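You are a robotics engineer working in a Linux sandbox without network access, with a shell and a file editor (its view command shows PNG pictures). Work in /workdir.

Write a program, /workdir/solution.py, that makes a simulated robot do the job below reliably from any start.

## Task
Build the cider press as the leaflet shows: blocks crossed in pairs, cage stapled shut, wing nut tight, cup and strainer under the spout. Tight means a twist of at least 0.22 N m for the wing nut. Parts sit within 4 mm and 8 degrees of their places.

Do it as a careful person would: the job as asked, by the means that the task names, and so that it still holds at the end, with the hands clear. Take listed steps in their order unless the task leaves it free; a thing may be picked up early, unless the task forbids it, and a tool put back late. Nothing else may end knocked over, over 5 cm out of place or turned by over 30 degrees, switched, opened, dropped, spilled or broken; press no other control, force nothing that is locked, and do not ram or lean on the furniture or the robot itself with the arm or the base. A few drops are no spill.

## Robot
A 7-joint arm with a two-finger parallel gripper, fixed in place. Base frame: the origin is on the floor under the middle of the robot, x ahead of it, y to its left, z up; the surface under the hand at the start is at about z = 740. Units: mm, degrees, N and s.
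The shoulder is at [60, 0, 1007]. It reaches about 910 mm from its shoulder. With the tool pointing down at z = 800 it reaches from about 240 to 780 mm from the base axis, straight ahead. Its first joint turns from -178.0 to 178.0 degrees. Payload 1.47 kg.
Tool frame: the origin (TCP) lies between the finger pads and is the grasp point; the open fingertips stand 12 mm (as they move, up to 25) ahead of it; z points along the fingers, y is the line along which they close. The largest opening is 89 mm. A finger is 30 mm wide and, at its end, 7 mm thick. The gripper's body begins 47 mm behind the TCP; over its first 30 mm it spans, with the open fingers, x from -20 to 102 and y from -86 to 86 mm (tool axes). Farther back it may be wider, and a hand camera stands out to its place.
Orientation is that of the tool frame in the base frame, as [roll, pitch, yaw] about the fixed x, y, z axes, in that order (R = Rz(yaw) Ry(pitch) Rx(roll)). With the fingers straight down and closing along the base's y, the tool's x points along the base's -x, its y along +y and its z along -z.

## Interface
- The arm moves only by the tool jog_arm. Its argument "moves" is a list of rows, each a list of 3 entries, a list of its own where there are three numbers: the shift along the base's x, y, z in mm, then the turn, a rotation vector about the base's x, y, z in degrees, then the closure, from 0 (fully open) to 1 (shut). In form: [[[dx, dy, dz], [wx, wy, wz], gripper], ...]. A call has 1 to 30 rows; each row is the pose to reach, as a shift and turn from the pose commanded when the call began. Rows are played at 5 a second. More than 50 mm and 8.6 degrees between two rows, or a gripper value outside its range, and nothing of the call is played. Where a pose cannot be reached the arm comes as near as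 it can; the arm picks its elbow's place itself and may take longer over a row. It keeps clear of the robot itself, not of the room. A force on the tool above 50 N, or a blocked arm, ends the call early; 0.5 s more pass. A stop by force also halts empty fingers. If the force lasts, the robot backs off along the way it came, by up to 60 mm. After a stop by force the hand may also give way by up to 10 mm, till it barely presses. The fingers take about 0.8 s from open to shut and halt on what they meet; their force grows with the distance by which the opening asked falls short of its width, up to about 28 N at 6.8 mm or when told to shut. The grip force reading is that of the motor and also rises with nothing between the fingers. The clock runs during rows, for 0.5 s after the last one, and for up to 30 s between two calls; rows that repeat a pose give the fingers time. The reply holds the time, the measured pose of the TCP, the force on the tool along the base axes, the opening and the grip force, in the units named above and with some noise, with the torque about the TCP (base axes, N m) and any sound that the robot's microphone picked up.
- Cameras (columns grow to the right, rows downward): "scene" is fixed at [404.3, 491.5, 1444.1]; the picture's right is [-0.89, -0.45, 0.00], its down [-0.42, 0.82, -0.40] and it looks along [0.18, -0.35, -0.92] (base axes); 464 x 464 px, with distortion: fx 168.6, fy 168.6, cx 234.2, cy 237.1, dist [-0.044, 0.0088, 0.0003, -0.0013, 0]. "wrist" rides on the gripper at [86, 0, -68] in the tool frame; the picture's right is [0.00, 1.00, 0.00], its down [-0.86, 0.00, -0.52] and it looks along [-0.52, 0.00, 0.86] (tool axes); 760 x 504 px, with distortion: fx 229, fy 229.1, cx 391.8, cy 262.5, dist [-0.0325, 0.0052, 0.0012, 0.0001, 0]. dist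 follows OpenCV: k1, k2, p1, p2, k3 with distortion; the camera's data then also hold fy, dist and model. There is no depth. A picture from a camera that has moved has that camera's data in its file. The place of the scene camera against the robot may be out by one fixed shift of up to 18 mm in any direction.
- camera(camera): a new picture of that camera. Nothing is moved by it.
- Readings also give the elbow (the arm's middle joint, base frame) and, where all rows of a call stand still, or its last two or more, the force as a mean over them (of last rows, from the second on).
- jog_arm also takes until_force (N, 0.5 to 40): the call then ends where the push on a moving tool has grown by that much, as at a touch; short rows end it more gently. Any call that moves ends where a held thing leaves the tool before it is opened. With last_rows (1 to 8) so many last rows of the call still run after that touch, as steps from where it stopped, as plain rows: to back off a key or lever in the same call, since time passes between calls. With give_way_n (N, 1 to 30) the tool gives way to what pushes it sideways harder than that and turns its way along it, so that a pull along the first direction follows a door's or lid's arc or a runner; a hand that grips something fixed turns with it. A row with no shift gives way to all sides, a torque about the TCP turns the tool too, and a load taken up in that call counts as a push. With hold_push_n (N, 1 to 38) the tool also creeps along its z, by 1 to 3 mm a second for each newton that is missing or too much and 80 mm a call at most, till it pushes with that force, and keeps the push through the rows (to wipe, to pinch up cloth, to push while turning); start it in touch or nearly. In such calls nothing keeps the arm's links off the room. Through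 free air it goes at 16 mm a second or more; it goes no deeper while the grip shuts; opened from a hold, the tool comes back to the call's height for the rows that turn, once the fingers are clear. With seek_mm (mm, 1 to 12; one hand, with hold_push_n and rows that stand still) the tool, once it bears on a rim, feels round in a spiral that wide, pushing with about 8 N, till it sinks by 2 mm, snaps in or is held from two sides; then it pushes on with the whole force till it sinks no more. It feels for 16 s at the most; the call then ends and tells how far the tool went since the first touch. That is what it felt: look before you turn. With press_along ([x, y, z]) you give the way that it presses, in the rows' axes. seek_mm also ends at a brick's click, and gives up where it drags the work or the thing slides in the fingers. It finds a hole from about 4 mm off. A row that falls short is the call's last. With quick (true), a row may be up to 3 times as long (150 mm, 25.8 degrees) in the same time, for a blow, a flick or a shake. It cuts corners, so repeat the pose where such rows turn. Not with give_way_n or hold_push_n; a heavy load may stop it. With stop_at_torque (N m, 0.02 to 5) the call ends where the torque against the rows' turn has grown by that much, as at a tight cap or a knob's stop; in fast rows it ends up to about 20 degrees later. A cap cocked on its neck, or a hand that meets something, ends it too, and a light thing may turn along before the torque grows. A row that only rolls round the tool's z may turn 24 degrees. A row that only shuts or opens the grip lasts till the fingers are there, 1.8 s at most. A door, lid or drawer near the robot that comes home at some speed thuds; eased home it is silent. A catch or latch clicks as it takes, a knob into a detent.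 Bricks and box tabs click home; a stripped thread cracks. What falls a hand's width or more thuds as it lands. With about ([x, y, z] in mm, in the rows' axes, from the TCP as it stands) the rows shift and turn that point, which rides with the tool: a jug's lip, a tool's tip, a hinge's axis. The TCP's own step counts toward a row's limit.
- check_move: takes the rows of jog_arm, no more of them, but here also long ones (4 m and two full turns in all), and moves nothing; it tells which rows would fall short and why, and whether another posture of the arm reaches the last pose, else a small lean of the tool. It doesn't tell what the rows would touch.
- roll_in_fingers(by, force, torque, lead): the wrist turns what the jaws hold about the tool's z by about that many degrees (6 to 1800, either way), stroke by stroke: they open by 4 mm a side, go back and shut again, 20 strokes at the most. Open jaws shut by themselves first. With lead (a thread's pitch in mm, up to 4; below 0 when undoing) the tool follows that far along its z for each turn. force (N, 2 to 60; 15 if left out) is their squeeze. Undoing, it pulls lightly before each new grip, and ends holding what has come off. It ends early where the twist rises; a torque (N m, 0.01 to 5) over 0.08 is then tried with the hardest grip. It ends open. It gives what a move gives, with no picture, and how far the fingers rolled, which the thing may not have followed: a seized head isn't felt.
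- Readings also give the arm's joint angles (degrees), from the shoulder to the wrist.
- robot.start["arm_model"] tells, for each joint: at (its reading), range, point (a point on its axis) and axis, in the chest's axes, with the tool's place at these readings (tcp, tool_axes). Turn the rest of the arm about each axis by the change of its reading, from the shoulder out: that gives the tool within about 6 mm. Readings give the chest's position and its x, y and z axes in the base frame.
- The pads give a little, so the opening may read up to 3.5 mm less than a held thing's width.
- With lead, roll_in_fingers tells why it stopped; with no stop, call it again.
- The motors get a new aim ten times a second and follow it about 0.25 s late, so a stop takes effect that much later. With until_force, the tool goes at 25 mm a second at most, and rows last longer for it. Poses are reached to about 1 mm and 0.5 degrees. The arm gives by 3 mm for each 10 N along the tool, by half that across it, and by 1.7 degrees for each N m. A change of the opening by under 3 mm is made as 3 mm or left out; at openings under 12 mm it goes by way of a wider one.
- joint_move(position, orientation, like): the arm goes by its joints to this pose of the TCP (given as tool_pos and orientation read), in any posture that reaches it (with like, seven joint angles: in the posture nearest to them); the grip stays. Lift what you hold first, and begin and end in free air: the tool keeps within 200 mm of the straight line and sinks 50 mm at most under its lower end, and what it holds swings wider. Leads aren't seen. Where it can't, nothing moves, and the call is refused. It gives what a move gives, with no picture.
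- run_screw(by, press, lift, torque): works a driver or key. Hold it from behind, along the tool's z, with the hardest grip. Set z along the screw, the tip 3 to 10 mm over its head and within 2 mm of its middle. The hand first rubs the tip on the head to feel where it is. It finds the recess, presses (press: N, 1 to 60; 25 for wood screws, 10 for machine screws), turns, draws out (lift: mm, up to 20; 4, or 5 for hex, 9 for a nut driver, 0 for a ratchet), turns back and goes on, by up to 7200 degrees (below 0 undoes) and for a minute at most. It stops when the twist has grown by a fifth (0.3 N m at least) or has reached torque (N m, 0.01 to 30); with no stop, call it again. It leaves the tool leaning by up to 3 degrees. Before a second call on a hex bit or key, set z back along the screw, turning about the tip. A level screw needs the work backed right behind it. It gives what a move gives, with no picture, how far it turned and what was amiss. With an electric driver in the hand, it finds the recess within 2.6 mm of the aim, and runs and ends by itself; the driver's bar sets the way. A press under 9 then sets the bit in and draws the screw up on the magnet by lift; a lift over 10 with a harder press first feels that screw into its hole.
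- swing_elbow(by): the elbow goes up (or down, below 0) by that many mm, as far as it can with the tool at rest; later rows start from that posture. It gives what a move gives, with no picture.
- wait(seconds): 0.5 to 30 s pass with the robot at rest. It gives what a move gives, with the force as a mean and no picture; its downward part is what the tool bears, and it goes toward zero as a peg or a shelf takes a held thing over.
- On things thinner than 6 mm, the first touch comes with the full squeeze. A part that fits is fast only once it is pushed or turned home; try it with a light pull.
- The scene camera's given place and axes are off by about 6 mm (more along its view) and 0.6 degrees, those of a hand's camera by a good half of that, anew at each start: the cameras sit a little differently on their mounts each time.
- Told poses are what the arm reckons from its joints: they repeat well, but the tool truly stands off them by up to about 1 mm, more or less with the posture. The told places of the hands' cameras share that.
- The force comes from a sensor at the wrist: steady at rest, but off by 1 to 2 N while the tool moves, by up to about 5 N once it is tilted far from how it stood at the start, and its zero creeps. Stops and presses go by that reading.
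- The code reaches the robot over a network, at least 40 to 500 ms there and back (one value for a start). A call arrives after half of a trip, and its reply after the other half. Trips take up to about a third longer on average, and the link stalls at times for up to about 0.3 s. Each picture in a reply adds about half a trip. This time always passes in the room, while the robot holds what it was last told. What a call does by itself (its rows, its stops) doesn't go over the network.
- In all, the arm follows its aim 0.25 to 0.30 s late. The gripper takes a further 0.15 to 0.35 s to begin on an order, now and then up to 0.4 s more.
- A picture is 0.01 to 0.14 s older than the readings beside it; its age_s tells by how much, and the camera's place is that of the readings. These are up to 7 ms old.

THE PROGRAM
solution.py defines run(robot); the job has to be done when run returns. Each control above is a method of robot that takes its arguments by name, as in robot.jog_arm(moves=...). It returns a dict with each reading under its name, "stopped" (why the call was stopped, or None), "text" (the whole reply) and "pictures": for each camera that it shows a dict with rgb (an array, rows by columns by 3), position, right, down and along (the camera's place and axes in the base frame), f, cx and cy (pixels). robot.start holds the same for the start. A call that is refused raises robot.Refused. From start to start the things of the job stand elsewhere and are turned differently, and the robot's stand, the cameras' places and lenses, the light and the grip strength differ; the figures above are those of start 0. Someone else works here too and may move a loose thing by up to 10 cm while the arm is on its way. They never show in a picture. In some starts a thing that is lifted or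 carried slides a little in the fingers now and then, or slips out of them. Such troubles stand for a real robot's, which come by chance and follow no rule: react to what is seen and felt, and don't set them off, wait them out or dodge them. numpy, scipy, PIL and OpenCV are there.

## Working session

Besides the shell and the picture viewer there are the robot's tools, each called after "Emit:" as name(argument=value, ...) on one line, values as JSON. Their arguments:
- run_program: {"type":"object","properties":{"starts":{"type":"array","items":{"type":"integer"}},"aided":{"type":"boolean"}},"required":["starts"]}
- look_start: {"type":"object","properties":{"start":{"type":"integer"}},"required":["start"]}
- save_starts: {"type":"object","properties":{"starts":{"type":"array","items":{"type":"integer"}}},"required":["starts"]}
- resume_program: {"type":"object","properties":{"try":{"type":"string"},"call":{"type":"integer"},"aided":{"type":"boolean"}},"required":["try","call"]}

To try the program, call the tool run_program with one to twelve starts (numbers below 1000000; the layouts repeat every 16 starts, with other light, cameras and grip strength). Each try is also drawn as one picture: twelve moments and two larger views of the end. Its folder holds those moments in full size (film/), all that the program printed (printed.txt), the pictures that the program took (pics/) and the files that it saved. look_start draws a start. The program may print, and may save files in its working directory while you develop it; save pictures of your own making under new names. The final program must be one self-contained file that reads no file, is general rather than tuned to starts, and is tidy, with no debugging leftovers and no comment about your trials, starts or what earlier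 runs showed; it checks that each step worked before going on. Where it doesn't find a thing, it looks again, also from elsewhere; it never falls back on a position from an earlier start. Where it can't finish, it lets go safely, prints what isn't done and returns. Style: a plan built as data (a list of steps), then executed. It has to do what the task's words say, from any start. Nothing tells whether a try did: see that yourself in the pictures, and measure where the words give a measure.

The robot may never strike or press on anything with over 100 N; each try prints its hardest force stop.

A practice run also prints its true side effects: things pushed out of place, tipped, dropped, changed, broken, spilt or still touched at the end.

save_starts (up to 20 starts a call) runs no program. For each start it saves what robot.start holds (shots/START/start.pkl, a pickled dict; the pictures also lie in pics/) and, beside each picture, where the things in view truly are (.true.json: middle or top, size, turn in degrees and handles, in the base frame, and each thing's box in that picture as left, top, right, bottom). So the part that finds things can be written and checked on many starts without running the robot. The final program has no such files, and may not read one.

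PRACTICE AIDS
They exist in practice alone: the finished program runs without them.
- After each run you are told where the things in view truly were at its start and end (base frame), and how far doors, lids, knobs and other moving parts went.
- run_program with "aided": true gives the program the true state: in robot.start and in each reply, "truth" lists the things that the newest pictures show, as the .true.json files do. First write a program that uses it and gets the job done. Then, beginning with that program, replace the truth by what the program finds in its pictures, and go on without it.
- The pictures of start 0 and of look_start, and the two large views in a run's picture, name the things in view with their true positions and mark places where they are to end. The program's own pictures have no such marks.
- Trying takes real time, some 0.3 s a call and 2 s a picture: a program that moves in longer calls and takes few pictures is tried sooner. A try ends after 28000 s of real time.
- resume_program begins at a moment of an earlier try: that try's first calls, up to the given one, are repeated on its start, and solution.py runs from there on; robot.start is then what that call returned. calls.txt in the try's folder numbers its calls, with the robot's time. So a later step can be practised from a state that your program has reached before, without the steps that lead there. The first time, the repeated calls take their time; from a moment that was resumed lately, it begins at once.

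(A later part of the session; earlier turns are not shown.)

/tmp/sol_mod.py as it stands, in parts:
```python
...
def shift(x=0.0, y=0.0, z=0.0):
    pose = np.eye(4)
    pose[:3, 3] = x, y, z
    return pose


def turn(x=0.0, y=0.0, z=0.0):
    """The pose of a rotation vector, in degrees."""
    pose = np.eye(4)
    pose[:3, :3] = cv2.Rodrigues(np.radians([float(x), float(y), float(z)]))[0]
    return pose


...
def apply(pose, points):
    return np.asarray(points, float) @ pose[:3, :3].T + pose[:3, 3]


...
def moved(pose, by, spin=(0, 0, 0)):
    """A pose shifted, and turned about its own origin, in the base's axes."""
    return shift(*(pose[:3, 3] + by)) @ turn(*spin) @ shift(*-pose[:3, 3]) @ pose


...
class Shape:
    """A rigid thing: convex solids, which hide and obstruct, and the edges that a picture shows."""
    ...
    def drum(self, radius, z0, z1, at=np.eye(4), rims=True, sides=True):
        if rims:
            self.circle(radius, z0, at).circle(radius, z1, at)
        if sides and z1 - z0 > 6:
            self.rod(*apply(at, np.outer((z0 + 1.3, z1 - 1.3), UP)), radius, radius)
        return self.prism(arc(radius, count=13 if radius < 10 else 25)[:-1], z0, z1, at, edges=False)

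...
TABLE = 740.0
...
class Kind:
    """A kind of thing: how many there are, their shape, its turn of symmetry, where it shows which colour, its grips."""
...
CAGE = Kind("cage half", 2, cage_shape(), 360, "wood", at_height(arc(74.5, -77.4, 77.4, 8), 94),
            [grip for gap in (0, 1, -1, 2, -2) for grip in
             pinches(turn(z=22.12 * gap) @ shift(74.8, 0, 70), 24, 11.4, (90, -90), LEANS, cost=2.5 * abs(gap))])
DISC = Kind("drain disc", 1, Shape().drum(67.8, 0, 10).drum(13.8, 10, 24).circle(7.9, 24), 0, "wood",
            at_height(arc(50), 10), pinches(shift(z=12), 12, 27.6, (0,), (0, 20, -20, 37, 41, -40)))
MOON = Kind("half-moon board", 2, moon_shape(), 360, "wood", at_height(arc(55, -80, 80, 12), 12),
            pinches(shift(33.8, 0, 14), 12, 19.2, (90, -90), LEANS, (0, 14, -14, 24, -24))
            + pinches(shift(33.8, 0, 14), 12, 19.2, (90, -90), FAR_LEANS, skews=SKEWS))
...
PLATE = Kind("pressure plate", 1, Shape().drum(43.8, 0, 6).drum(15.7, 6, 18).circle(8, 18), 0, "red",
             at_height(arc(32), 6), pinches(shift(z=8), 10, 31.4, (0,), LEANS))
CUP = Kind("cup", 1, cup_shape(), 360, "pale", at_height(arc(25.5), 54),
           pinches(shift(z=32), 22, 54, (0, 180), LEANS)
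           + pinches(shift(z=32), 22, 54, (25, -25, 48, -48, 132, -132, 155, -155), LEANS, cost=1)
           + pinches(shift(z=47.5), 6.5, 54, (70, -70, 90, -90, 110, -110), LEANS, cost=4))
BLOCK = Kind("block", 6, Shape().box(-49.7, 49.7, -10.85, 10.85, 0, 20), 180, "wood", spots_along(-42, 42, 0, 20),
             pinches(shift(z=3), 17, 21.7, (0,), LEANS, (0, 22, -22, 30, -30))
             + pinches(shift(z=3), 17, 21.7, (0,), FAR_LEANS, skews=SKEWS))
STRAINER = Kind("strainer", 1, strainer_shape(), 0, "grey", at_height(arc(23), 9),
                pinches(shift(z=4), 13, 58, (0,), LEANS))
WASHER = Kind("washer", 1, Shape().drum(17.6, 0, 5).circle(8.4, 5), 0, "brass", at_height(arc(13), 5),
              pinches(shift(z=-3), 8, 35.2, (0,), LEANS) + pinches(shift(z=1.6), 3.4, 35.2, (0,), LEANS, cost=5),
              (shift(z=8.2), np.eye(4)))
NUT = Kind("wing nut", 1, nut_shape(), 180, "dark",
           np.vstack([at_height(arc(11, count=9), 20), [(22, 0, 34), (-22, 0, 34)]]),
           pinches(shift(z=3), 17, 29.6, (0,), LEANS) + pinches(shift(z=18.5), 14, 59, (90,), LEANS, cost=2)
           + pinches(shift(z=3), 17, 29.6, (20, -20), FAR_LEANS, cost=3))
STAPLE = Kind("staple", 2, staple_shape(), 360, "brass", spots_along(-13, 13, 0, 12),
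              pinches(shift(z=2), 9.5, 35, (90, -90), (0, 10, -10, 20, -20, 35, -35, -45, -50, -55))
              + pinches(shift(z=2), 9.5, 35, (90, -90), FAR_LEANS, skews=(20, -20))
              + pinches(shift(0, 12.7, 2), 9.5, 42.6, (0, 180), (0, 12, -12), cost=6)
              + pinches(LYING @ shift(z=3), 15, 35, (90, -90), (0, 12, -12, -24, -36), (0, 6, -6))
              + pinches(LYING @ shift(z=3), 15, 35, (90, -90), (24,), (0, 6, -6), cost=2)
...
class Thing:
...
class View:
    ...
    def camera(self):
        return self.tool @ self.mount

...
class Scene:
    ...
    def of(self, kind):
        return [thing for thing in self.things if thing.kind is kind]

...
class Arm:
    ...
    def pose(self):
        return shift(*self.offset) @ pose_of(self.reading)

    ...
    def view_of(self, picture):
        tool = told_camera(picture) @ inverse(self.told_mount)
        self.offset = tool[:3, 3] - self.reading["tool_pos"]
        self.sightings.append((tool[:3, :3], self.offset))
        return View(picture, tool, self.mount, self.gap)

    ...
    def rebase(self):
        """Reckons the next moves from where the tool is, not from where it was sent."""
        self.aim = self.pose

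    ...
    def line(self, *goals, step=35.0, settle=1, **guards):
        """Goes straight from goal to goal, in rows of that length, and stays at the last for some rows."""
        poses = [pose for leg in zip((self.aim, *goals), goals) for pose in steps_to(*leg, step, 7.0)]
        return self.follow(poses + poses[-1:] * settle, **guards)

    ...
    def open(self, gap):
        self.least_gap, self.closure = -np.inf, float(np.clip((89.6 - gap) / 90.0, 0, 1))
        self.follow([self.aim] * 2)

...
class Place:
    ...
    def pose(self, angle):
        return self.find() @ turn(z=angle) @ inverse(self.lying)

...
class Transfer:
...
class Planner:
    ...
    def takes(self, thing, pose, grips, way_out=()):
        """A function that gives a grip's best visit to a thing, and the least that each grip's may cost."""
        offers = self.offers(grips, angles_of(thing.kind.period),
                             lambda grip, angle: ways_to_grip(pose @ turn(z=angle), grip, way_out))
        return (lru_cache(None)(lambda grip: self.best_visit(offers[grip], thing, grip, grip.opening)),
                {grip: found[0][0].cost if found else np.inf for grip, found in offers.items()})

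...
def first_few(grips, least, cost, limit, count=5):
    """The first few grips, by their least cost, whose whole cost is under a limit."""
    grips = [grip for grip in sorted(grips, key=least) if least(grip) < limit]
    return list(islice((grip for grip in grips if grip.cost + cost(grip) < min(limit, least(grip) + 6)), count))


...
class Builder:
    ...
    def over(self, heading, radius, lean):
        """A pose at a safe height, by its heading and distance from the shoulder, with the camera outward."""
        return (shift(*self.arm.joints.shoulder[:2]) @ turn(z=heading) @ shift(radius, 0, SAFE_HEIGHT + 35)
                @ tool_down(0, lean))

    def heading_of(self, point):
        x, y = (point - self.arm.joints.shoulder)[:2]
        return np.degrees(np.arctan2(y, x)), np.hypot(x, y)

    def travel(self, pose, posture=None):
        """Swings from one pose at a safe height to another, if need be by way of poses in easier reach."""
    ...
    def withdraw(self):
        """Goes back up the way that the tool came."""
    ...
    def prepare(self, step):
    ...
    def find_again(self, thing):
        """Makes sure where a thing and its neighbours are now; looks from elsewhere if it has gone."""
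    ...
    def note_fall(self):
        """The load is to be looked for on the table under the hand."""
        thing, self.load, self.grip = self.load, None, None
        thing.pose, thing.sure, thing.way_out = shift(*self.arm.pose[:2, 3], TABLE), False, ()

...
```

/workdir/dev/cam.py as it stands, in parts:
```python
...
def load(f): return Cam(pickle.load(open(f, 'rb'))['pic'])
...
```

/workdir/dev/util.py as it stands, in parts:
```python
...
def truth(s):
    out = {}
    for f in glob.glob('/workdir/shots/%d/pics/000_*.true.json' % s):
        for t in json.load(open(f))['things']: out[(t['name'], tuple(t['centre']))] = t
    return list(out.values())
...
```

```bash
cd /workdir; cat dev/log.py dev/util.py dev/build.sh dev/sub.py; ls dev runs runs/016* | head -150
```

```text
# ---- development logging (not part of the final program)
import time, pickle, traceback
np.set_printoptions(precision=1, suppress=True, linewidth=200)
_log = open('log.txt', 'w'); _n = [0]; _T0 = time.time(); _B = [None]
def L(*a): print('[%d]' % _n[0], *a, file=_log, flush=True)
class _Robot:
    def __init__(s, r): s.r, s.start, s.Refused = r, r.start, r.Refused
    def __getattr__(s, name):
        def call(**k):
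            try: out = getattr(s.r, name)(**k)
            except s.r.Refused as e:
                _n[0] += 1; L('REFUSED', name, e); raise
            _n[0] += 1
            if name != 'camera':
                extra = {a: b for a, b in k.items() if a not in ('moves', 'position', 'orientation', 'like')}
                snd = [l for l in out['text'].split('\n') if 'sound' in l or 'heard' in l]
                if out['stopped'] or extra or snd or name not in ('jog_arm', 'joint_move') or VERBOSE:
                    L('  ', name, extra or '', np.array(out['tool_pos']), 'F', np.array(out['wrist_force']), 'gap', out['finger_gap'], out['stopped'] or '', *snd)
            return out
        return call
VERBOSE = False
_names = {id(k.shape): k.name for k in KINDS}
def _draw(view, shape, pose, others, tag):
    p, _ = visible_edges(shape, pose, view, others)
    u = view.project(apply(pose, p)); im = cv2.resize(view.rgb[..., ::-1], None, fx=2, fy=2, interpolation=cv2.INTER_CUBIC)
    for a in (u + 0.5) * 2 - 0.5: cv2.circle(im, (int(round(a[0])), int(round(a[1]))), 1, (0, 255, 0), -1)
    cv2.imwrite('f%03d_%s.jpg' % (_n[0], tag.replace(' ', '_')), im)
_locate = locate
def locate(shape, guess, view, leeway, others, period):
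    pose, sup = _locate(shape, guess, view, leeway, others, period)
    d, r = between(guess, pose); nm = _names.get(id(shape))
    L('   locate', nm, d, r, 'sup %.2f' % sup)
    _draw(view, shape, pose, others, str(nm))
    if sup < 0.6 or np.linalg.norm(d) > 4: _keep(view, 'loc', name=nm, guess=guess, pose=pose)
    return pose, sup
_locate_held = locate_held
def locate_held(shape, guess, point, view, others):
    pose, slid = _locate_held(shape, guess, point, view, others)
    nm = _names.get(id(shape)); R = view.tool[:3, :3].T
    L('   held', nm, R @ (apply(pose, point) - apply(guess, point)), R @ between(guess, pose)[1], 'SLID' if slid else '')
    _draw(view, shape, pose, others, 'held_' + str(nm))
    if slid: _keep(view, 'held', name=nm, guess=guess, pose=pose, point=point)
    return pose, slid
def _keep(view, tag, **k):
    v = dict(rgb=view.rgb, tool=view.tool, mount=view.mount, gap=view.gap, focus=view.focus, centre=view.centre, warp=view.warp)
    pickle.dump(dict(view=v, state=_state(_B[0]), **k), open('k%03d_%s.pkl' % (_n[0], tag), 'wb'))
def _wrap(cls, name, before=None, after=None):
    f = getattr(cls, name)
    def g(self, *a, **k):
        if before: before(self, *a, **k)
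        try: out = f(self, *a, **k)
        except Setback as e:
            if not getattr(e, 'told', 0): L('SETBACK in', name, ':', e); e.told = 1
            raise
        if after: after(self, out, *a, **k)
        return out
    setattr(cls, name, g)
def _lean(p): return round(-np.degrees(np.arcsin(p[2, 0])))
def _state(b):
    return dict(things=[(t.kind.name, t.pose, t.sure, t.built) for t in b.scene.things], mount=b.arm.mount, told=b.arm.told_mount, frame=b.scene.frame, offset=b.arm.offset)
def _before_do(b, step):
    _B[0] = b
    L('STEP', step.name, 't=%.0f real=%.0f' % (b.arm.reading['t'], time.time() - _T0)); pickle.dump(_state(b), open('state%03d.pkl' % _n[0], 'wb'))
def _after_put(b, out, tr, exact):
    d, r = between(tr.place.pose(tr.put.angle), b.just_put.pose); L('  placed off', d, r)
_update = Scene.update
def _upd(sc, view, centre):
    old = [(t, t.pose, t.sure) for t in sc.things]; n = len(sc.things)
    _update(sc, view, centre)
    ch = [(t.kind.name, p[:2, 3], t.pose[:2, 3], s, t.sure) for t, p, s in old if s != t.sure or apart(p, t.pose)[0] > 4] + [('new', t.kind.name, t.pose[:2, 3]) for t in sc.things[n:]]
    if ch: L('   update', *ch); _keep(view, 'upd', centre=centre)
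Scene.update = _upd
_wrap(Builder, 'do', _before_do)
_wrap(Builder, 'take', lambda b, th, tr: L(' take', th.kind.name, th.pose[:3, 3], round(yaw_of(th.pose)), 'lean', _lean(tr.take.way[-1]), '->', _lean(tr.put.way[-1]), 'skew', tr.grip.skew, 'w', tr.grip.width, 'cost %.1f' % tr.cost, '' if tr.place.supports else 'RELAY'),
      lambda b, o, th, tr: L('  gap', b.arm.gap, 'of', tr.grip.width))
_wrap(Builder, 'put', None, _after_put)
_wrap(Builder, 'lower', None, lambda b, way, tr: L('  lowered, short by', *between(b.arm.pose, way[-1]), 'offset', b.arm.offset))
for _m in ('install', 'tighten', 'let_go', 'grasp', 'travel', 'find_again', 'recover'): _wrap(Builder, _m)
_wrap(Builder, 'survey', lambda b, *a: L(' survey', *a))
_wrap(Builder, 'wring', None, lambda b, o, idle: L('  wring', o, 'idle %.2f twist %.2f' % (idle, b.arm.twist)))
_wrap(Builder, 'prepare', None, lambda b, o, st: L('press', b.press.pose[:3, 3], '%.2f' % yaw_of(b.press.pose), 'mount', *between(np.eye(4), inverse(b.arm.told_mount) @ b.arm.mount), 'offset', b.arm.offset, 'missing', [k.name for k in KINDS if len(b.scene.of(k)) < k.count]))
_run = run
def run(robot):
    try: _run(_Robot(robot))
    except Exception: L(traceback.format_exc()); print('crashed')
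    if _B[0]: pickle.dump(_state(_B[0]), open('state_end.pkl', 'wb'))
    L('END real=%.0f' % (time.time() - _T0))
import sys, pickle, json, glob, time, os
import numpy as np, cv2
def load_src(upto=None):
    g = {}
    src = ''.join(open(f).read() for f in sorted(glob.glob('/workdir/src/[0-9]*.py')))
    open('/tmp/sol_mod.py', 'w').write(src)
    sys.path.insert(0, '/tmp')
    import importlib
    return importlib.import_module('sol_mod')
def sheet(ims, cols, out='/workdir/view/a.png'):
    h = max(i.shape[0] for i in ims); w = max(i.shape[1] for i in ims)
    ims = [cv2.copyMakeBorder(np.ascontiguousarray(i), 0, h-i.shape[0], 0, w-i.shape[1], 0) for i in ims]
    while len(ims) % cols: ims.append(np.zeros_like(ims[0]))
    cv2.imwrite(out, np.vstack([np.hstack(ims[i:i+cols]) for i in range(0, len(ims), cols)]))
class FakeRobot:
    def __init__(s, start): s.start = start
def truth(s):
    out = {}
    for f in glob.glob('/workdir/shots/%d/pics/000_*.true.json' % s):
        for t in json.load(open(f))['things']: out[(t['name'], tuple(t['centre']))] = t
    return list(out.values())
def draw(S, view, things, scale=1, col=(0,255,0), others=()):
    im=cv2.resize(view.rgb[...,::-1],None,fx=scale,fy=scale,interpolation=cv2.INTER_CUBIC)
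    for shape,pose in things:
        p,_=S.visible_edges(shape,pose,view,others)
        for u in (view.project(S.apply(pose,p))+0.5)*scale-0.5: cv2.circle(im,tuple(int(round(a)) for a in u),0 if scale<3 else 1,col,-1)
    return im
def survey_views(S, s):
    d=pickle.load(open(f'/workdir/runs/008_start{s}/survey.pkl','rb'))
    arm=S.Arm(FakeRobot(d['start'])); views=[arm.view_of(p) for p in d['pics']]
    f=f'/tmp/cal_{s}.pkl'
    if not os.path.exists(f):
        K=S.KINDS['press']
        ch=S.Chart(S.shift(450,0,740),(300,450),views[:1],[])
        pose=next(ch.matches(K.shape,360,np.eye(4)))[0]
        pose,m,sup=S.calibrate(K.shape,pose,views[6:]); pickle.dump((pose,m),open(f,'wb'))
    pose,m=pickle.load(open(f,'rb'))
    for v in views: v.mount=m
    arm.mount=m
    return arm,views,pose
def run_state(run, n=10**6):
    fs=[f for f in sorted(glob.glob(f'/workdir/runs/{run}/state[0-9]*.pkl'))]
    return pickle.load(open([f for f in fs if int(f[-7:-4])<=n and int(f[-7:-4])>0][-1] if n>=int(fs[1][-7:-4]) else fs[1],'rb'))
def run_view(S, run, n, gap=88.8):
    """the wrist picture of call n of a run"""
    calls=[int(l.split()[0]) for l in open(f'/workdir/runs/{run}/calls.txt') if 'camera' in l]
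    refused=[int(l[1:l.index(']')]) for l in open(f'/workdir/runs/{run}/log.txt') if 'REFUSED' in l]
    total=sum(1 for _ in open(f'/workdir/runs/{run}/calls.txt'))
    pics=sorted(glob.glob(f'/workdir/runs/{run}/pics/*_wrist.png'),key=lambda f:int(os.path.basename(f).split('_')[0]))[1:]
    f=pics[calls.index(n-sum(r<n for r in refused))]
    p=json.load(open(f[:-3]+'json')); p['rgb']=cv2.imread(f)[...,::-1]
    st=run_state(run,n)
    return S.View(p,S.told_camera(p)@S.inverse(st['told']),st['mount'],gap)
def run_scene(S, run, n=10**6, st=None):
    st=st or run_state(run,n); K={k.name:k for k in S.KINDS+[S.WALL]}; sc=S.Scene(); sc.frame=st.get('frame',st['things'][0][1])
    sc.things=[S.Thing(K[t[0]],t[1],t[2],t[3]) for t in st['things'] if t[0] in K]
    return sc
#!/bin/bash
# usage: dev/build.sh [extra files appended]
cd /workdir; cat src/[0-9]*.py "$@" > solution.py; python3 -m py_compile solution.py && wc -l solution.py
def sub(f,a,b,n=1):
    f='/workdir/'+f; s=open(f).read(); assert s.count(a)>=1,(f,a); open(f,'w').write(s.replace(a,b) if n==0 else s.replace(a,b,n))
dev:
ba.py
base.py
build.sh
cal0.npy
cam.py
cases014.pkl
crop.py
crops.py
dims.py
exp_hop.py
exp_refuse.py
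held014.pkl
held_cache.py
kin.py
leaf.py
log.py
mont.py
par.sh
pics.py
pmodels.py
staple_cases.py
sub.py
t_12.py
t_a.py
t_b.py
t_held.py
t_nut.py
t_plan.py
t_press.py
t_scene.py
t_sup.py
t_survey.py
t_wall.py
util.py
x_survey.py

runs:
002_start1
003_start0
004_start0
005_start0
006_start0
007_start0
008_start0
008_start1
008_start10
008_start12
008_start13
008_start14
008_start2
008_start3
008_start4
008_start5
008_start7
008_start9
009_start0
010_start0
011_start0
012_start0
012_start12
012_start4
013_start0
013_start14
013_start4
014_start0
014_start1
014_start11
014_start15
014_start2
014_start3
014_start4
014_start5
014_start6
014_start7
014_start8
014_start9
015_start0
016_start10
016_start12
016_start13
016_start14
016_start17
016_start18
016_start19
016_start21
016_start22
016_start23
016_start24
016_start25

runs/016_start10:
calls.txt
f035_drain_disc.jpg
f041_held_drain_disc.jpg
f043_held_drain_disc.jpg
f049_drain_disc.jpg
f057_half-moon_board.jpg
f063_held_half-moon_board.jpg
f066_held_half-moon_board.jpg
f071_half-moon_board.jpg
f079_half-moon_board.jpg
f085_held_half-moon_board.jpg
f088_held_half-moon_board.jpg
f093_half-moon_board.jpg
f101_block.jpg
f107_held_block.jpg
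f110_held_block.jpg
f115_block.jpg
f123_block.jpg
f135_block.jpg
f141_held_block.jpg
f144_held_block.jpg
f149_block.jpg
f157_block.jpg
f163_held_block.jpg
f166_held_block.jpg
f171_block.jpg
f179_block.jpg
f185_held_block.jpg
f188_held_block.jpg
f193_block.jpg
f201_block.jpg
f207_held_block.jpg
f210_held_block.jpg
f215_block.jpg
f221_block.jpg
f227_held_block.jpg
f230_held_block.jpg
f235_block.jpg
f243_block.jpg
f249_held_block.jpg
f252_held_block.jpg
f257_block.jpg
f265_cage_half.jpg
f271_held_cage_half.jpg
f274_held_cage_half.jpg
f279_cage_half.jpg
f287_cage_half.jpg
f293_held_cage_half.jpg
f296_held_cage_half.jpg
f301_cage_half.jpg
f311_staple.jpg
f317_held_staple.jpg
f320_held_staple.jpg
f325_staple.jpg
f331_staple.jpg
f337_held_staple.jpg
f340_held_staple.jpg
f345_staple.jpg
```

```bash
cd /workdir; for r in runs/014_* runs/015* runs/016_*; do awk -v r=$r '/ take /{t=$0} /slipped out/{print r; print "   " t; print "   " p; print "   " $0} {p=$0}' $r/log.txt; done | cut -c1-230
```

```text
runs/014_start15
   [91]  take block [361.7 403.8 739.8] -92 lean 12 -> 12 skew 0 cost 1.7 
   [100]    joint_move  [ 425.9  330.3 1081. ] F [ 7.1 -6.3  1.8] gap 0.0 the held thing left the tool; the commanded pose is now the measured one heard: thud
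   [100] SETBACK in travel : it slipped out of the fingers
runs/014_start15
   [328]  take staple [ 471.  -562.   740.1] 63 lean 0 -> 0 skew 0 cost 0.0 RELAY
   [339]    jog_arm  [504.8 392.  874.5] F [ 0.7 -0.3  1.4] gap 0.0 stopped in row 7: the held thing left the tool; the commanded pose is now the measured one heard: thud
   [339] SETBACK in put : it slipped out of the fingers
runs/014_start2
   [295]  take staple [ 472.1 -390.2  739.9] -179 lean -50 -> 40 skew 0 cost 11.0 
   [311]    jog_arm  [500.8 393.1 884.4] F [ 0.6 -0.3  0.1] gap 0.0 stopped in row 7: the held thing left the tool; the commanded pose is now the measured one heard: thud
   [311] SETBACK in put : it slipped out of the fingers
runs/014_start3
   [352]  take staple [ 432.1 -488.   739.9] 108 lean -50 -> 40 skew 0 cost 6.8 
   [359]    jog_arm  [ 440.3 -484.8  813.3] F [ 0.5  0.4 -0.2] gap 24.3 stopped in row 4: the held thing left the tool; the commanded pose is now the measured one
   [359] SETBACK in grasp : it slipped out of the fingers
runs/014_start3
   [411]  take staple [488.4 411.3 738.4] 59 lean -55 -> 35 skew 0 cost 5.7 
   [420]    joint_move  [ 601.4 -183.8 1072.4] F [-2.3 -6.5  0.5] gap 0.0 the held thing left the tool; the commanded pose is now the measured one heard: thud
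   [420] SETBACK in travel : it slipped out of the fingers
runs/014_start4
   [51]  take half-moon board [503.9 317.  739.9] -144 lean 12 -> 12 skew 0 cost 2.9 
   [58]    jog_arm  [461.  319.3 824.2] F [0.5 0.5 0.5] gap 0.0 stopped in row 4: the held thing left the tool; the commanded pose is now the measured one
   [58] SETBACK in grasp : it slipped out of the fingers
runs/014_start4
   [249] SETBACK in take : it slipped out of the fingers
   [249]    jog_arm  [ 657.8   60.6 1028.3] F [ 0.9  0.2 -0.2] gap 0.0 stopped in row 5: the held thing left the tool; the commanded pose is now the measured one heard: thud
   [249] SETBACK in take : it slipped out of the fingers
runs/014_start8
   [99] SETBACK in take : it slipped out of the fingers
   [99]    jog_arm  [338.7 398.5 935.7] F [-0.4  0.4 -0.2] gap 0.0 stopped in row 4: the held thing left the tool; the commanded pose is now the measured one
   [99] SETBACK in take : it slipped out of the fingers
runs/014_start8
   [363]  take staple [502.4 290.8 740.2] 59 lean -59 -> 35 skew 0 cost 4.8 
   [370]    jog_arm  [512.2 282.3 812.2] F [0.3 0.7 0.7] gap 0.0 stopped in row 4: the held thing left the tool; the commanded pose is now the measured one
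   [370] SETBACK in grasp : it slipped out of the fingers
runs/014_start8
   [375]  take staple [504.3 290.5 740. ] 60 lean -55 -> 35 skew 0 cost 4.4 
   [382]    jog_arm  [509.8 285.6 813.2] F [0.3 0.5 1.2] gap 25.3 stopped in row 4: the held thing left the tool; the commanded pose is now the measured one
   [382] SETBACK in grasp : it slipped out of the fingers
runs/014_start9
   [79] SETBACK in take : it slipped out of the fingers
   [79]    jog_arm  [ 570.5  344.7 1026.6] F [ 0.  -0.3  0.1] gap 0.0 stopped in row 7: the held thing left the tool; the commanded pose is now the measured one heard: thud, thud
   [79] SETBACK in take : it slipped out of the fingers
runs/014_start9
   [284]  take staple [ 448.7 -296.5  739.8] 77 lean -50 -> 40 skew 0 cost 6.1 
   [291]    jog_arm  [ 454.  -297.7  814.1] F [ 0.1  0.  -0.8] gap 0.0 stopped in row 4: the held thing left the tool; the commanded pose is now the measured one
   [291] SETBACK in grasp : it slipped out of the fingers
runs/014_start9
   [504]  take staple [495.4 249.5 738.9] -60 lean -54 -> 35 skew 0 cost 3.8 
   [518]    joint_move  [ 628.5 -251.5 1096.7] F [ 2.5 -0.5  0.1] gap 18.4 the held thing left the tool; the commanded pose is now the measured one heard: thud
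   [518] SETBACK in travel : it slipped out of the fingers
runs/016_start10
   [127] SETBACK in take : it slipped out of the fingers
   [127]    jog_arm  [296.9 545.  963.5] F [-0.1  0.3  0.6] gap 0.0 stopped in row 6: the held thing left the tool; the commanded pose is now the measured one
   [127] SETBACK in take : it slipped out of the fingers
runs/016_start10
   [423] SETBACK in take : it slipped out of the fingers
   [423]    jog_arm  [ 320.  -209.7  980.5] F [0.  0.1 0. ] gap 0.0 stopped in row 5: the held thing left the tool; the commanded pose is now the measured one heard: thud
   [423] SETBACK in take : it slipped out of the fingers
runs/016_start10
   [468]  take wing nut [ 411.5 -460.   740. ] 65 lean 0 -> 0 skew 0 w 29.6 cost 0.0 
   [478]    joint_move  [ 506.2 -162.2 1095.9] F [ 4.3 10.5  3.2] gap 0.0 the held thing left the tool; the commanded pose is now the measured one heard: thud
   [478] SETBACK in travel : it slipped out of the fingers
runs/016_start14
   [245] SETBACK in take : it slipped out of the fingers
   [245]    jog_arm  [ 396.2 -344.6 1094.6] F [-0.6 -0.7 -0.5] gap 0.0 stopped in row 7: the held thing left the tool; the commanded pose is now the measured one heard: thud
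   [245] SETBACK in take : it slipped out of the fingers
runs/016_start17
   [74]  take half-moon board [485.5 464.7 740.3] 130 lean 24 -> 24 skew 0 w 19.2 cost 5.2 
   [82]    jog_arm  [442.  472.  827.5] F [1.8 0.3 0.5] gap 0.0 stopped in row 4: the held thing left the tool; the commanded pose is now the measured one
   [82] SETBACK in grasp : it slipped out of the fingers
runs/016_start21
   [258]  take cage half [ 649.  -270.6  740.2] 155 lean 24 -> 24 skew 0 w 11.4 cost 3.5 RELAY
   [399]    jog_arm {'until_force': 8} [537.8  61.1 850.6] F [-0.4 -0.1  0.8] gap 0.0 stopped in row 8: the held thing left the tool; the commanded pose is now the measured one
   [399] SETBACK in lower : it slipped out of the fingers
runs/016_start21
   [684] SETBACK in take : it slipped out of the fingers
   [684]    jog_arm  [ 332.7 -514.8  917.9] F [-0.6  0.   0.4] gap 0.0 stopped in row 4: the held thing left the tool; the commanded pose is now the measured one
   [684] SETBACK in take : it slipped out of the fingers
runs/016_start25
   [140]  take block [477.6 309.3 739.8] -47 lean -12 -> -12 skew 0 w 21.7 cost 1.3 
   [150]    joint_move  [ 486.6  247.9 1090.1] F [ 2.  -2.9  0.9] gap 0.0 the held thing left the tool; the commanded pose is now the measured one heard: thud
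   [150] SETBACK in travel : it slipped out of the fingers
runs/016_start25
   [473]  take staple [ 660.2 -417.6  781.5] 90 lean 12 -> 12 skew 0 w 35 cost 0.8 
   [481]    jog_arm  [ 645.  -418.6  839.3] F [0.  0.7 0.3] gap 0.0 stopped in row 4: the held thing left the tool; the commanded pose is now the measured one
   [481] SETBACK in grasp : it slipped out of the fingersawk: fatal: cannot open file `runs/015_start0/log.txt' for reading: No such file or directory
```

View /workdir/start0/pics/000_wrist.png

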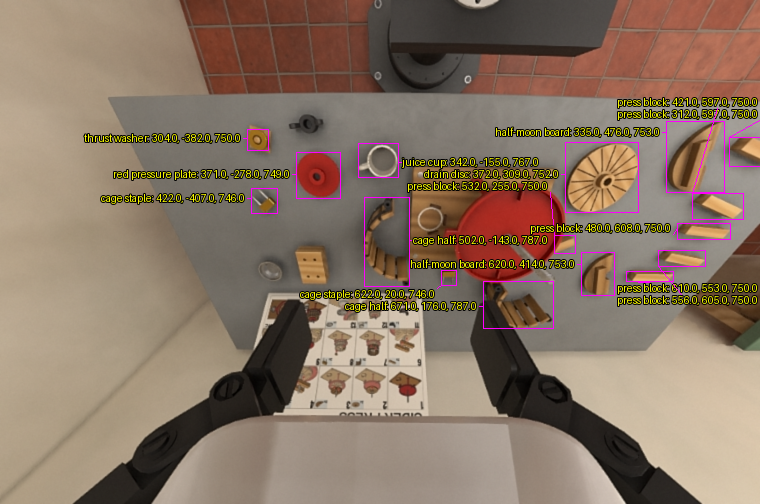

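```bash
cd /workdir; python3 - <<'E'
import json
t=json.load(open('shots/0/pics/000_wrist.true.json'))
print({k:v for k,v in t.items() if k!='things'})
for x in t['things'][:5]: print(x)
E
ls runs/016_start14 | grep -v '^[fk][0-9]'; tail -20 runs/016_start14/printed.txt; cat dev/pics.py dev/crops.py
```

```text
{'time_s': 0.0}
{'name': 'drain disc', 'centre': [372.0, 309.0, 752.0], 'size': [136.0, 136.0, 24.0], 'yaw': -131.0, 'tilt': 0, 'foot_top_z': [740.0, 764.0], 'box': [565, 142, 638, 212]}
{'name': 'half-moon board', 'centre': [335.0, 476.0, 753.0], 'size': [65.0, 132.0, 26.0], 'yaw': -71.0, 'tilt': 0, 'foot_top_z': [740.0, 766.0], 'box': [666, 121, 724, 192]}
{'name': 'half-moon board', 'centre': [620.0, 414.0, 753.0], 'size': [65.0, 132.0, 26.0], 'yaw': -69.0, 'tilt': 0, 'foot_top_z': [740.0, 766.0], 'box': [581, 252, 614, 295]}
{'name': 'press block', 'centre': [312.0, 597.0, 750.0], 'size': [100.0, 22.0, 20.0], 'yaw': -106.0, 'tilt': 0, 'foot_top_z': [740.0, 760.0], 'box': [729, 137, 790, 166]}
{'name': 'press block', 'centre': [610.0, 553.0, 750.0], 'size': [100.0, 22.0, 20.0], 'yaw': 90.0, 'tilt': 0, 'foot_top_z': [740.0, 760.0], 'box': [626, 271, 673, 281]}
calls.txt
film
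film.png
log.txt
pics
printed.txt
solution.py
state000.pkl
state028.pkl
state050.pkl
state072.pkl
state102.pkl
state124.pkl
state146.pkl
state168.pkl
state190.pkl
state212.pkl
state234.pkl
state312.pkl
state_end.pkl
half-moon board 2: the half-moon board isn't where it was seen
cage half 1: it slipped out of the fingers
cage half 1: the cage half isn't to be found
cage half 1: the cage half isn't to be found
cage half 2: the cage half isn't to be found
cage half 2: the cage half isn't to be found
cage half 2: the cage half isn't to be found
cage half 2: the cage half isn't to be found
cage half 2: the cage half isn't to be found
cage half 2: the cage half isn't to be found
cage half 2: the cage half isn't to be found
cage half 2: the cage half isn't to be found
cage half 2: the cage half isn't to be found
cage half 2: the cage half isn't to be found
cage half 2: the cage half isn't to be found
cage half 2: the cage half isn't to be found
cage half 2: the cage half isn't to be found
cage half 2: the cage half isn't to be found
not done: cage half 2, staple 1, staple 2, pressure plate, washer, wing nut, wing nut tight, cup, strainer
# usage: pics.py run n1 n2 ... : the wrist pictures of these calls
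import sys; sys.path.insert(0,'/workdir/dev')
from util import *
S=load_src(); ims=[]
for a in sys.argv[1:]:
    if '_start' in a: run=a; continue
    im=np.ascontiguousarray(run_view(S,run,int(a)).rgb[...,::-1]); cv2.putText(im,run+' '+a,(4,16),0,0.5,(0,0,255),2); ims.append(im)
sheet(ims,2)
# usage: crops.py dir n1 n2 ... : crops round the green overlay of f<n>_*.jpg
import sys,glob,cv2,numpy as np
sys.path.insert(0,'/workdir/dev'); from util import sheet
ims=[]; d=None; R=150
for a in sys.argv[1:]:
    if a.startswith('R'): R=int(a[1:]); continue
    if '_start' in a: d=a; continue
    n,_,pat=a.partition(':')
    for f in sorted(glob.glob(f'/workdir/runs/{d}/f{int(n):03d}_*{pat}*.jpg'))[:1 if not pat else 3]:
        im=cv2.imread(f); i=im.astype(int); m=(i[...,1]-i[...,0]>110)&(i[...,1]-i[...,2]>110)
        y,x=np.nonzero(m); cy,cx=(int(np.median(y)),int(np.median(x))) if len(y) else (im.shape[0]//2,im.shape[1]//2)
        cy=min(max(cy,R),im.shape[0]-R); cx=min(max(cx,R),im.shape[1]-R)
        c=cv2.resize(im[cy-R:cy+R,cx-R:cx+R],(400,400),interpolation=cv2.INTER_CUBIC); cv2.putText(c,d[4:]+' '+f.split('/')[-1][1:-4],(4,16),0,0.5,(0,0,255),2); ims.append(c)
sheet(ims,min(4,len(ims)))
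```

```bash
cd /workdir; cat > dev/exp_drop.py <<'E'

# ---- practice experiment: how do things land?
import pickle, time
def _pack(v): return dict(rgb=v.rgb, tool=v.tool, mount=v.mount, gap=v.gap, focus=v.focus, centre=v.centre, warp=v.warp)
def run(robot):
    log = open('log.txt', 'w')
    b = Builder(robot); b.prepare(None); sc, arm = b.scene, b.arm
    rng = np.random.default_rng(int(abs(b.press.pose[0, 3]) * 1000))
    order = [t for k, n in ((NUT, 1), (CUP, 1), (STRAINER, 1), (PLATE, 1), (WASHER, 1), (MOON, 2), (BLOCK, 3), (STAPLE, 2), (DISC, 1), (CAGE, 2)) for t in sc.of(k)[:n]]
    for n, thing in enumerate(order):
        try:
            b.find_again(thing)
            grips = [g for g in thing.kind.grips if not g.skew and g.pose[2, 2] < -0.3]
            take, least = b.planner.takes(thing, thing.pose, grips)
            grips = first_few(grips, lambda g: g.cost + least[g], lambda g: take(g).cost, np.inf)
            if not grips: continue
            g = grips[rng.integers(min(3, len(grips)))]
            b.take(thing, Transfer(g, take(g), take(g), None))
        except Setback as e:
            print(n, thing.kind.name, e, file=log, flush=True)
            if isinstance(e, Slip): b.note_fall(); b.withdraw(); arm.open(80)
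            else: b.withdraw(); continue
        mode = 'slip'
        if b.load:
            top = arm.aim; h, r = b.heading_of(top[:3, 3]); hp = b.heading_of(b.press.pose[:3, 3])[0]
            way = apply(turn(z=h), (0, np.sign(hp - h), 0)) * (1 if abs(hp - h) > 45 else -1)
            mode = ('side', 'side', 'still')[rng.integers(3)]
            step = 40 * way if mode == 'side' else 0 * way
            op = float((89.6 - g.release) / 90)
            if mode == 'side': arm.line(moved(top, -2.5 * step))
            arm.least_gap = -np.inf
            rows = [[(step * i).tolist(), [0, 0, 0], op] for i in range(1, 6)]
            arm.reading = robot.jog_arm(moves=rows); arm.rebase(); arm.closure = op
            b.load = None; arm.open(88)
        at = arm.pose[:3, 3].copy(); views = []; truth = {}
        h, r = b.heading_of(at)
        for aside, nearer in ((0, 70), (18, 0), (-18, 140)):
            try: b.travel(b.over(h + aside, np.clip(r - nearer, 340, 540), np.interp(r, (200, 850), (-4, -26))))
            except Setback: continue
            rep = robot.camera(camera='wrist'); views.append(arm.view_of(rep['pictures']['wrist']))
            tr = rep.get('truth') or []
            for t in (tr['things'] if isinstance(tr, dict) else tr): truth[t['name'], tuple(t['centre'])] = t
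        sc.things.remove(thing)
        state = dict(things=[(t.kind.name, t.pose, t.sure, t.built) for t in sc.things], mount=arm.mount, told=arm.told_mount, frame=sc.frame, offset=arm.offset)
        pickle.dump(dict(kind=thing.kind.name, views=[_pack(v) for v in views], truth=list(truth.values()), state=state, at=at, mode=mode), open('drop%02d.pkl' % n, 'wb'))
        key = thing.kind.name.split()[-1]
        c = [t for t in truth.values() if key in t['name'] and t['name'] != 'staple rest' and 'rest' not in t['name']]
        if c:
            t = min(c, key=lambda t: np.linalg.norm(np.array(t['centre'][:2]) - at[:2]))
            print(n, thing.kind.name, mode, 'at', at.round(), t['centre'], 'tilt', t['tilt'], t['foot_top_z'], file=log, flush=True)
            s = max(t['size']) / 2
            sc.things.append(Thing(Kind('x', 1, Shape().drum(s, 0, t['foot_top_z'][1] - TABLE, rims=False, sides=False), 0, 'pale', np.zeros((0, 3))), shift(*t['centre'][:2], TABLE), built=True))
        else: print(n, thing.kind.name, mode, 'not in truth', file=log, flush=True)
        thing.kind.count -= 1
E
dev/build.sh dev/exp_drop.py
```

```text
1862 solution.py
```

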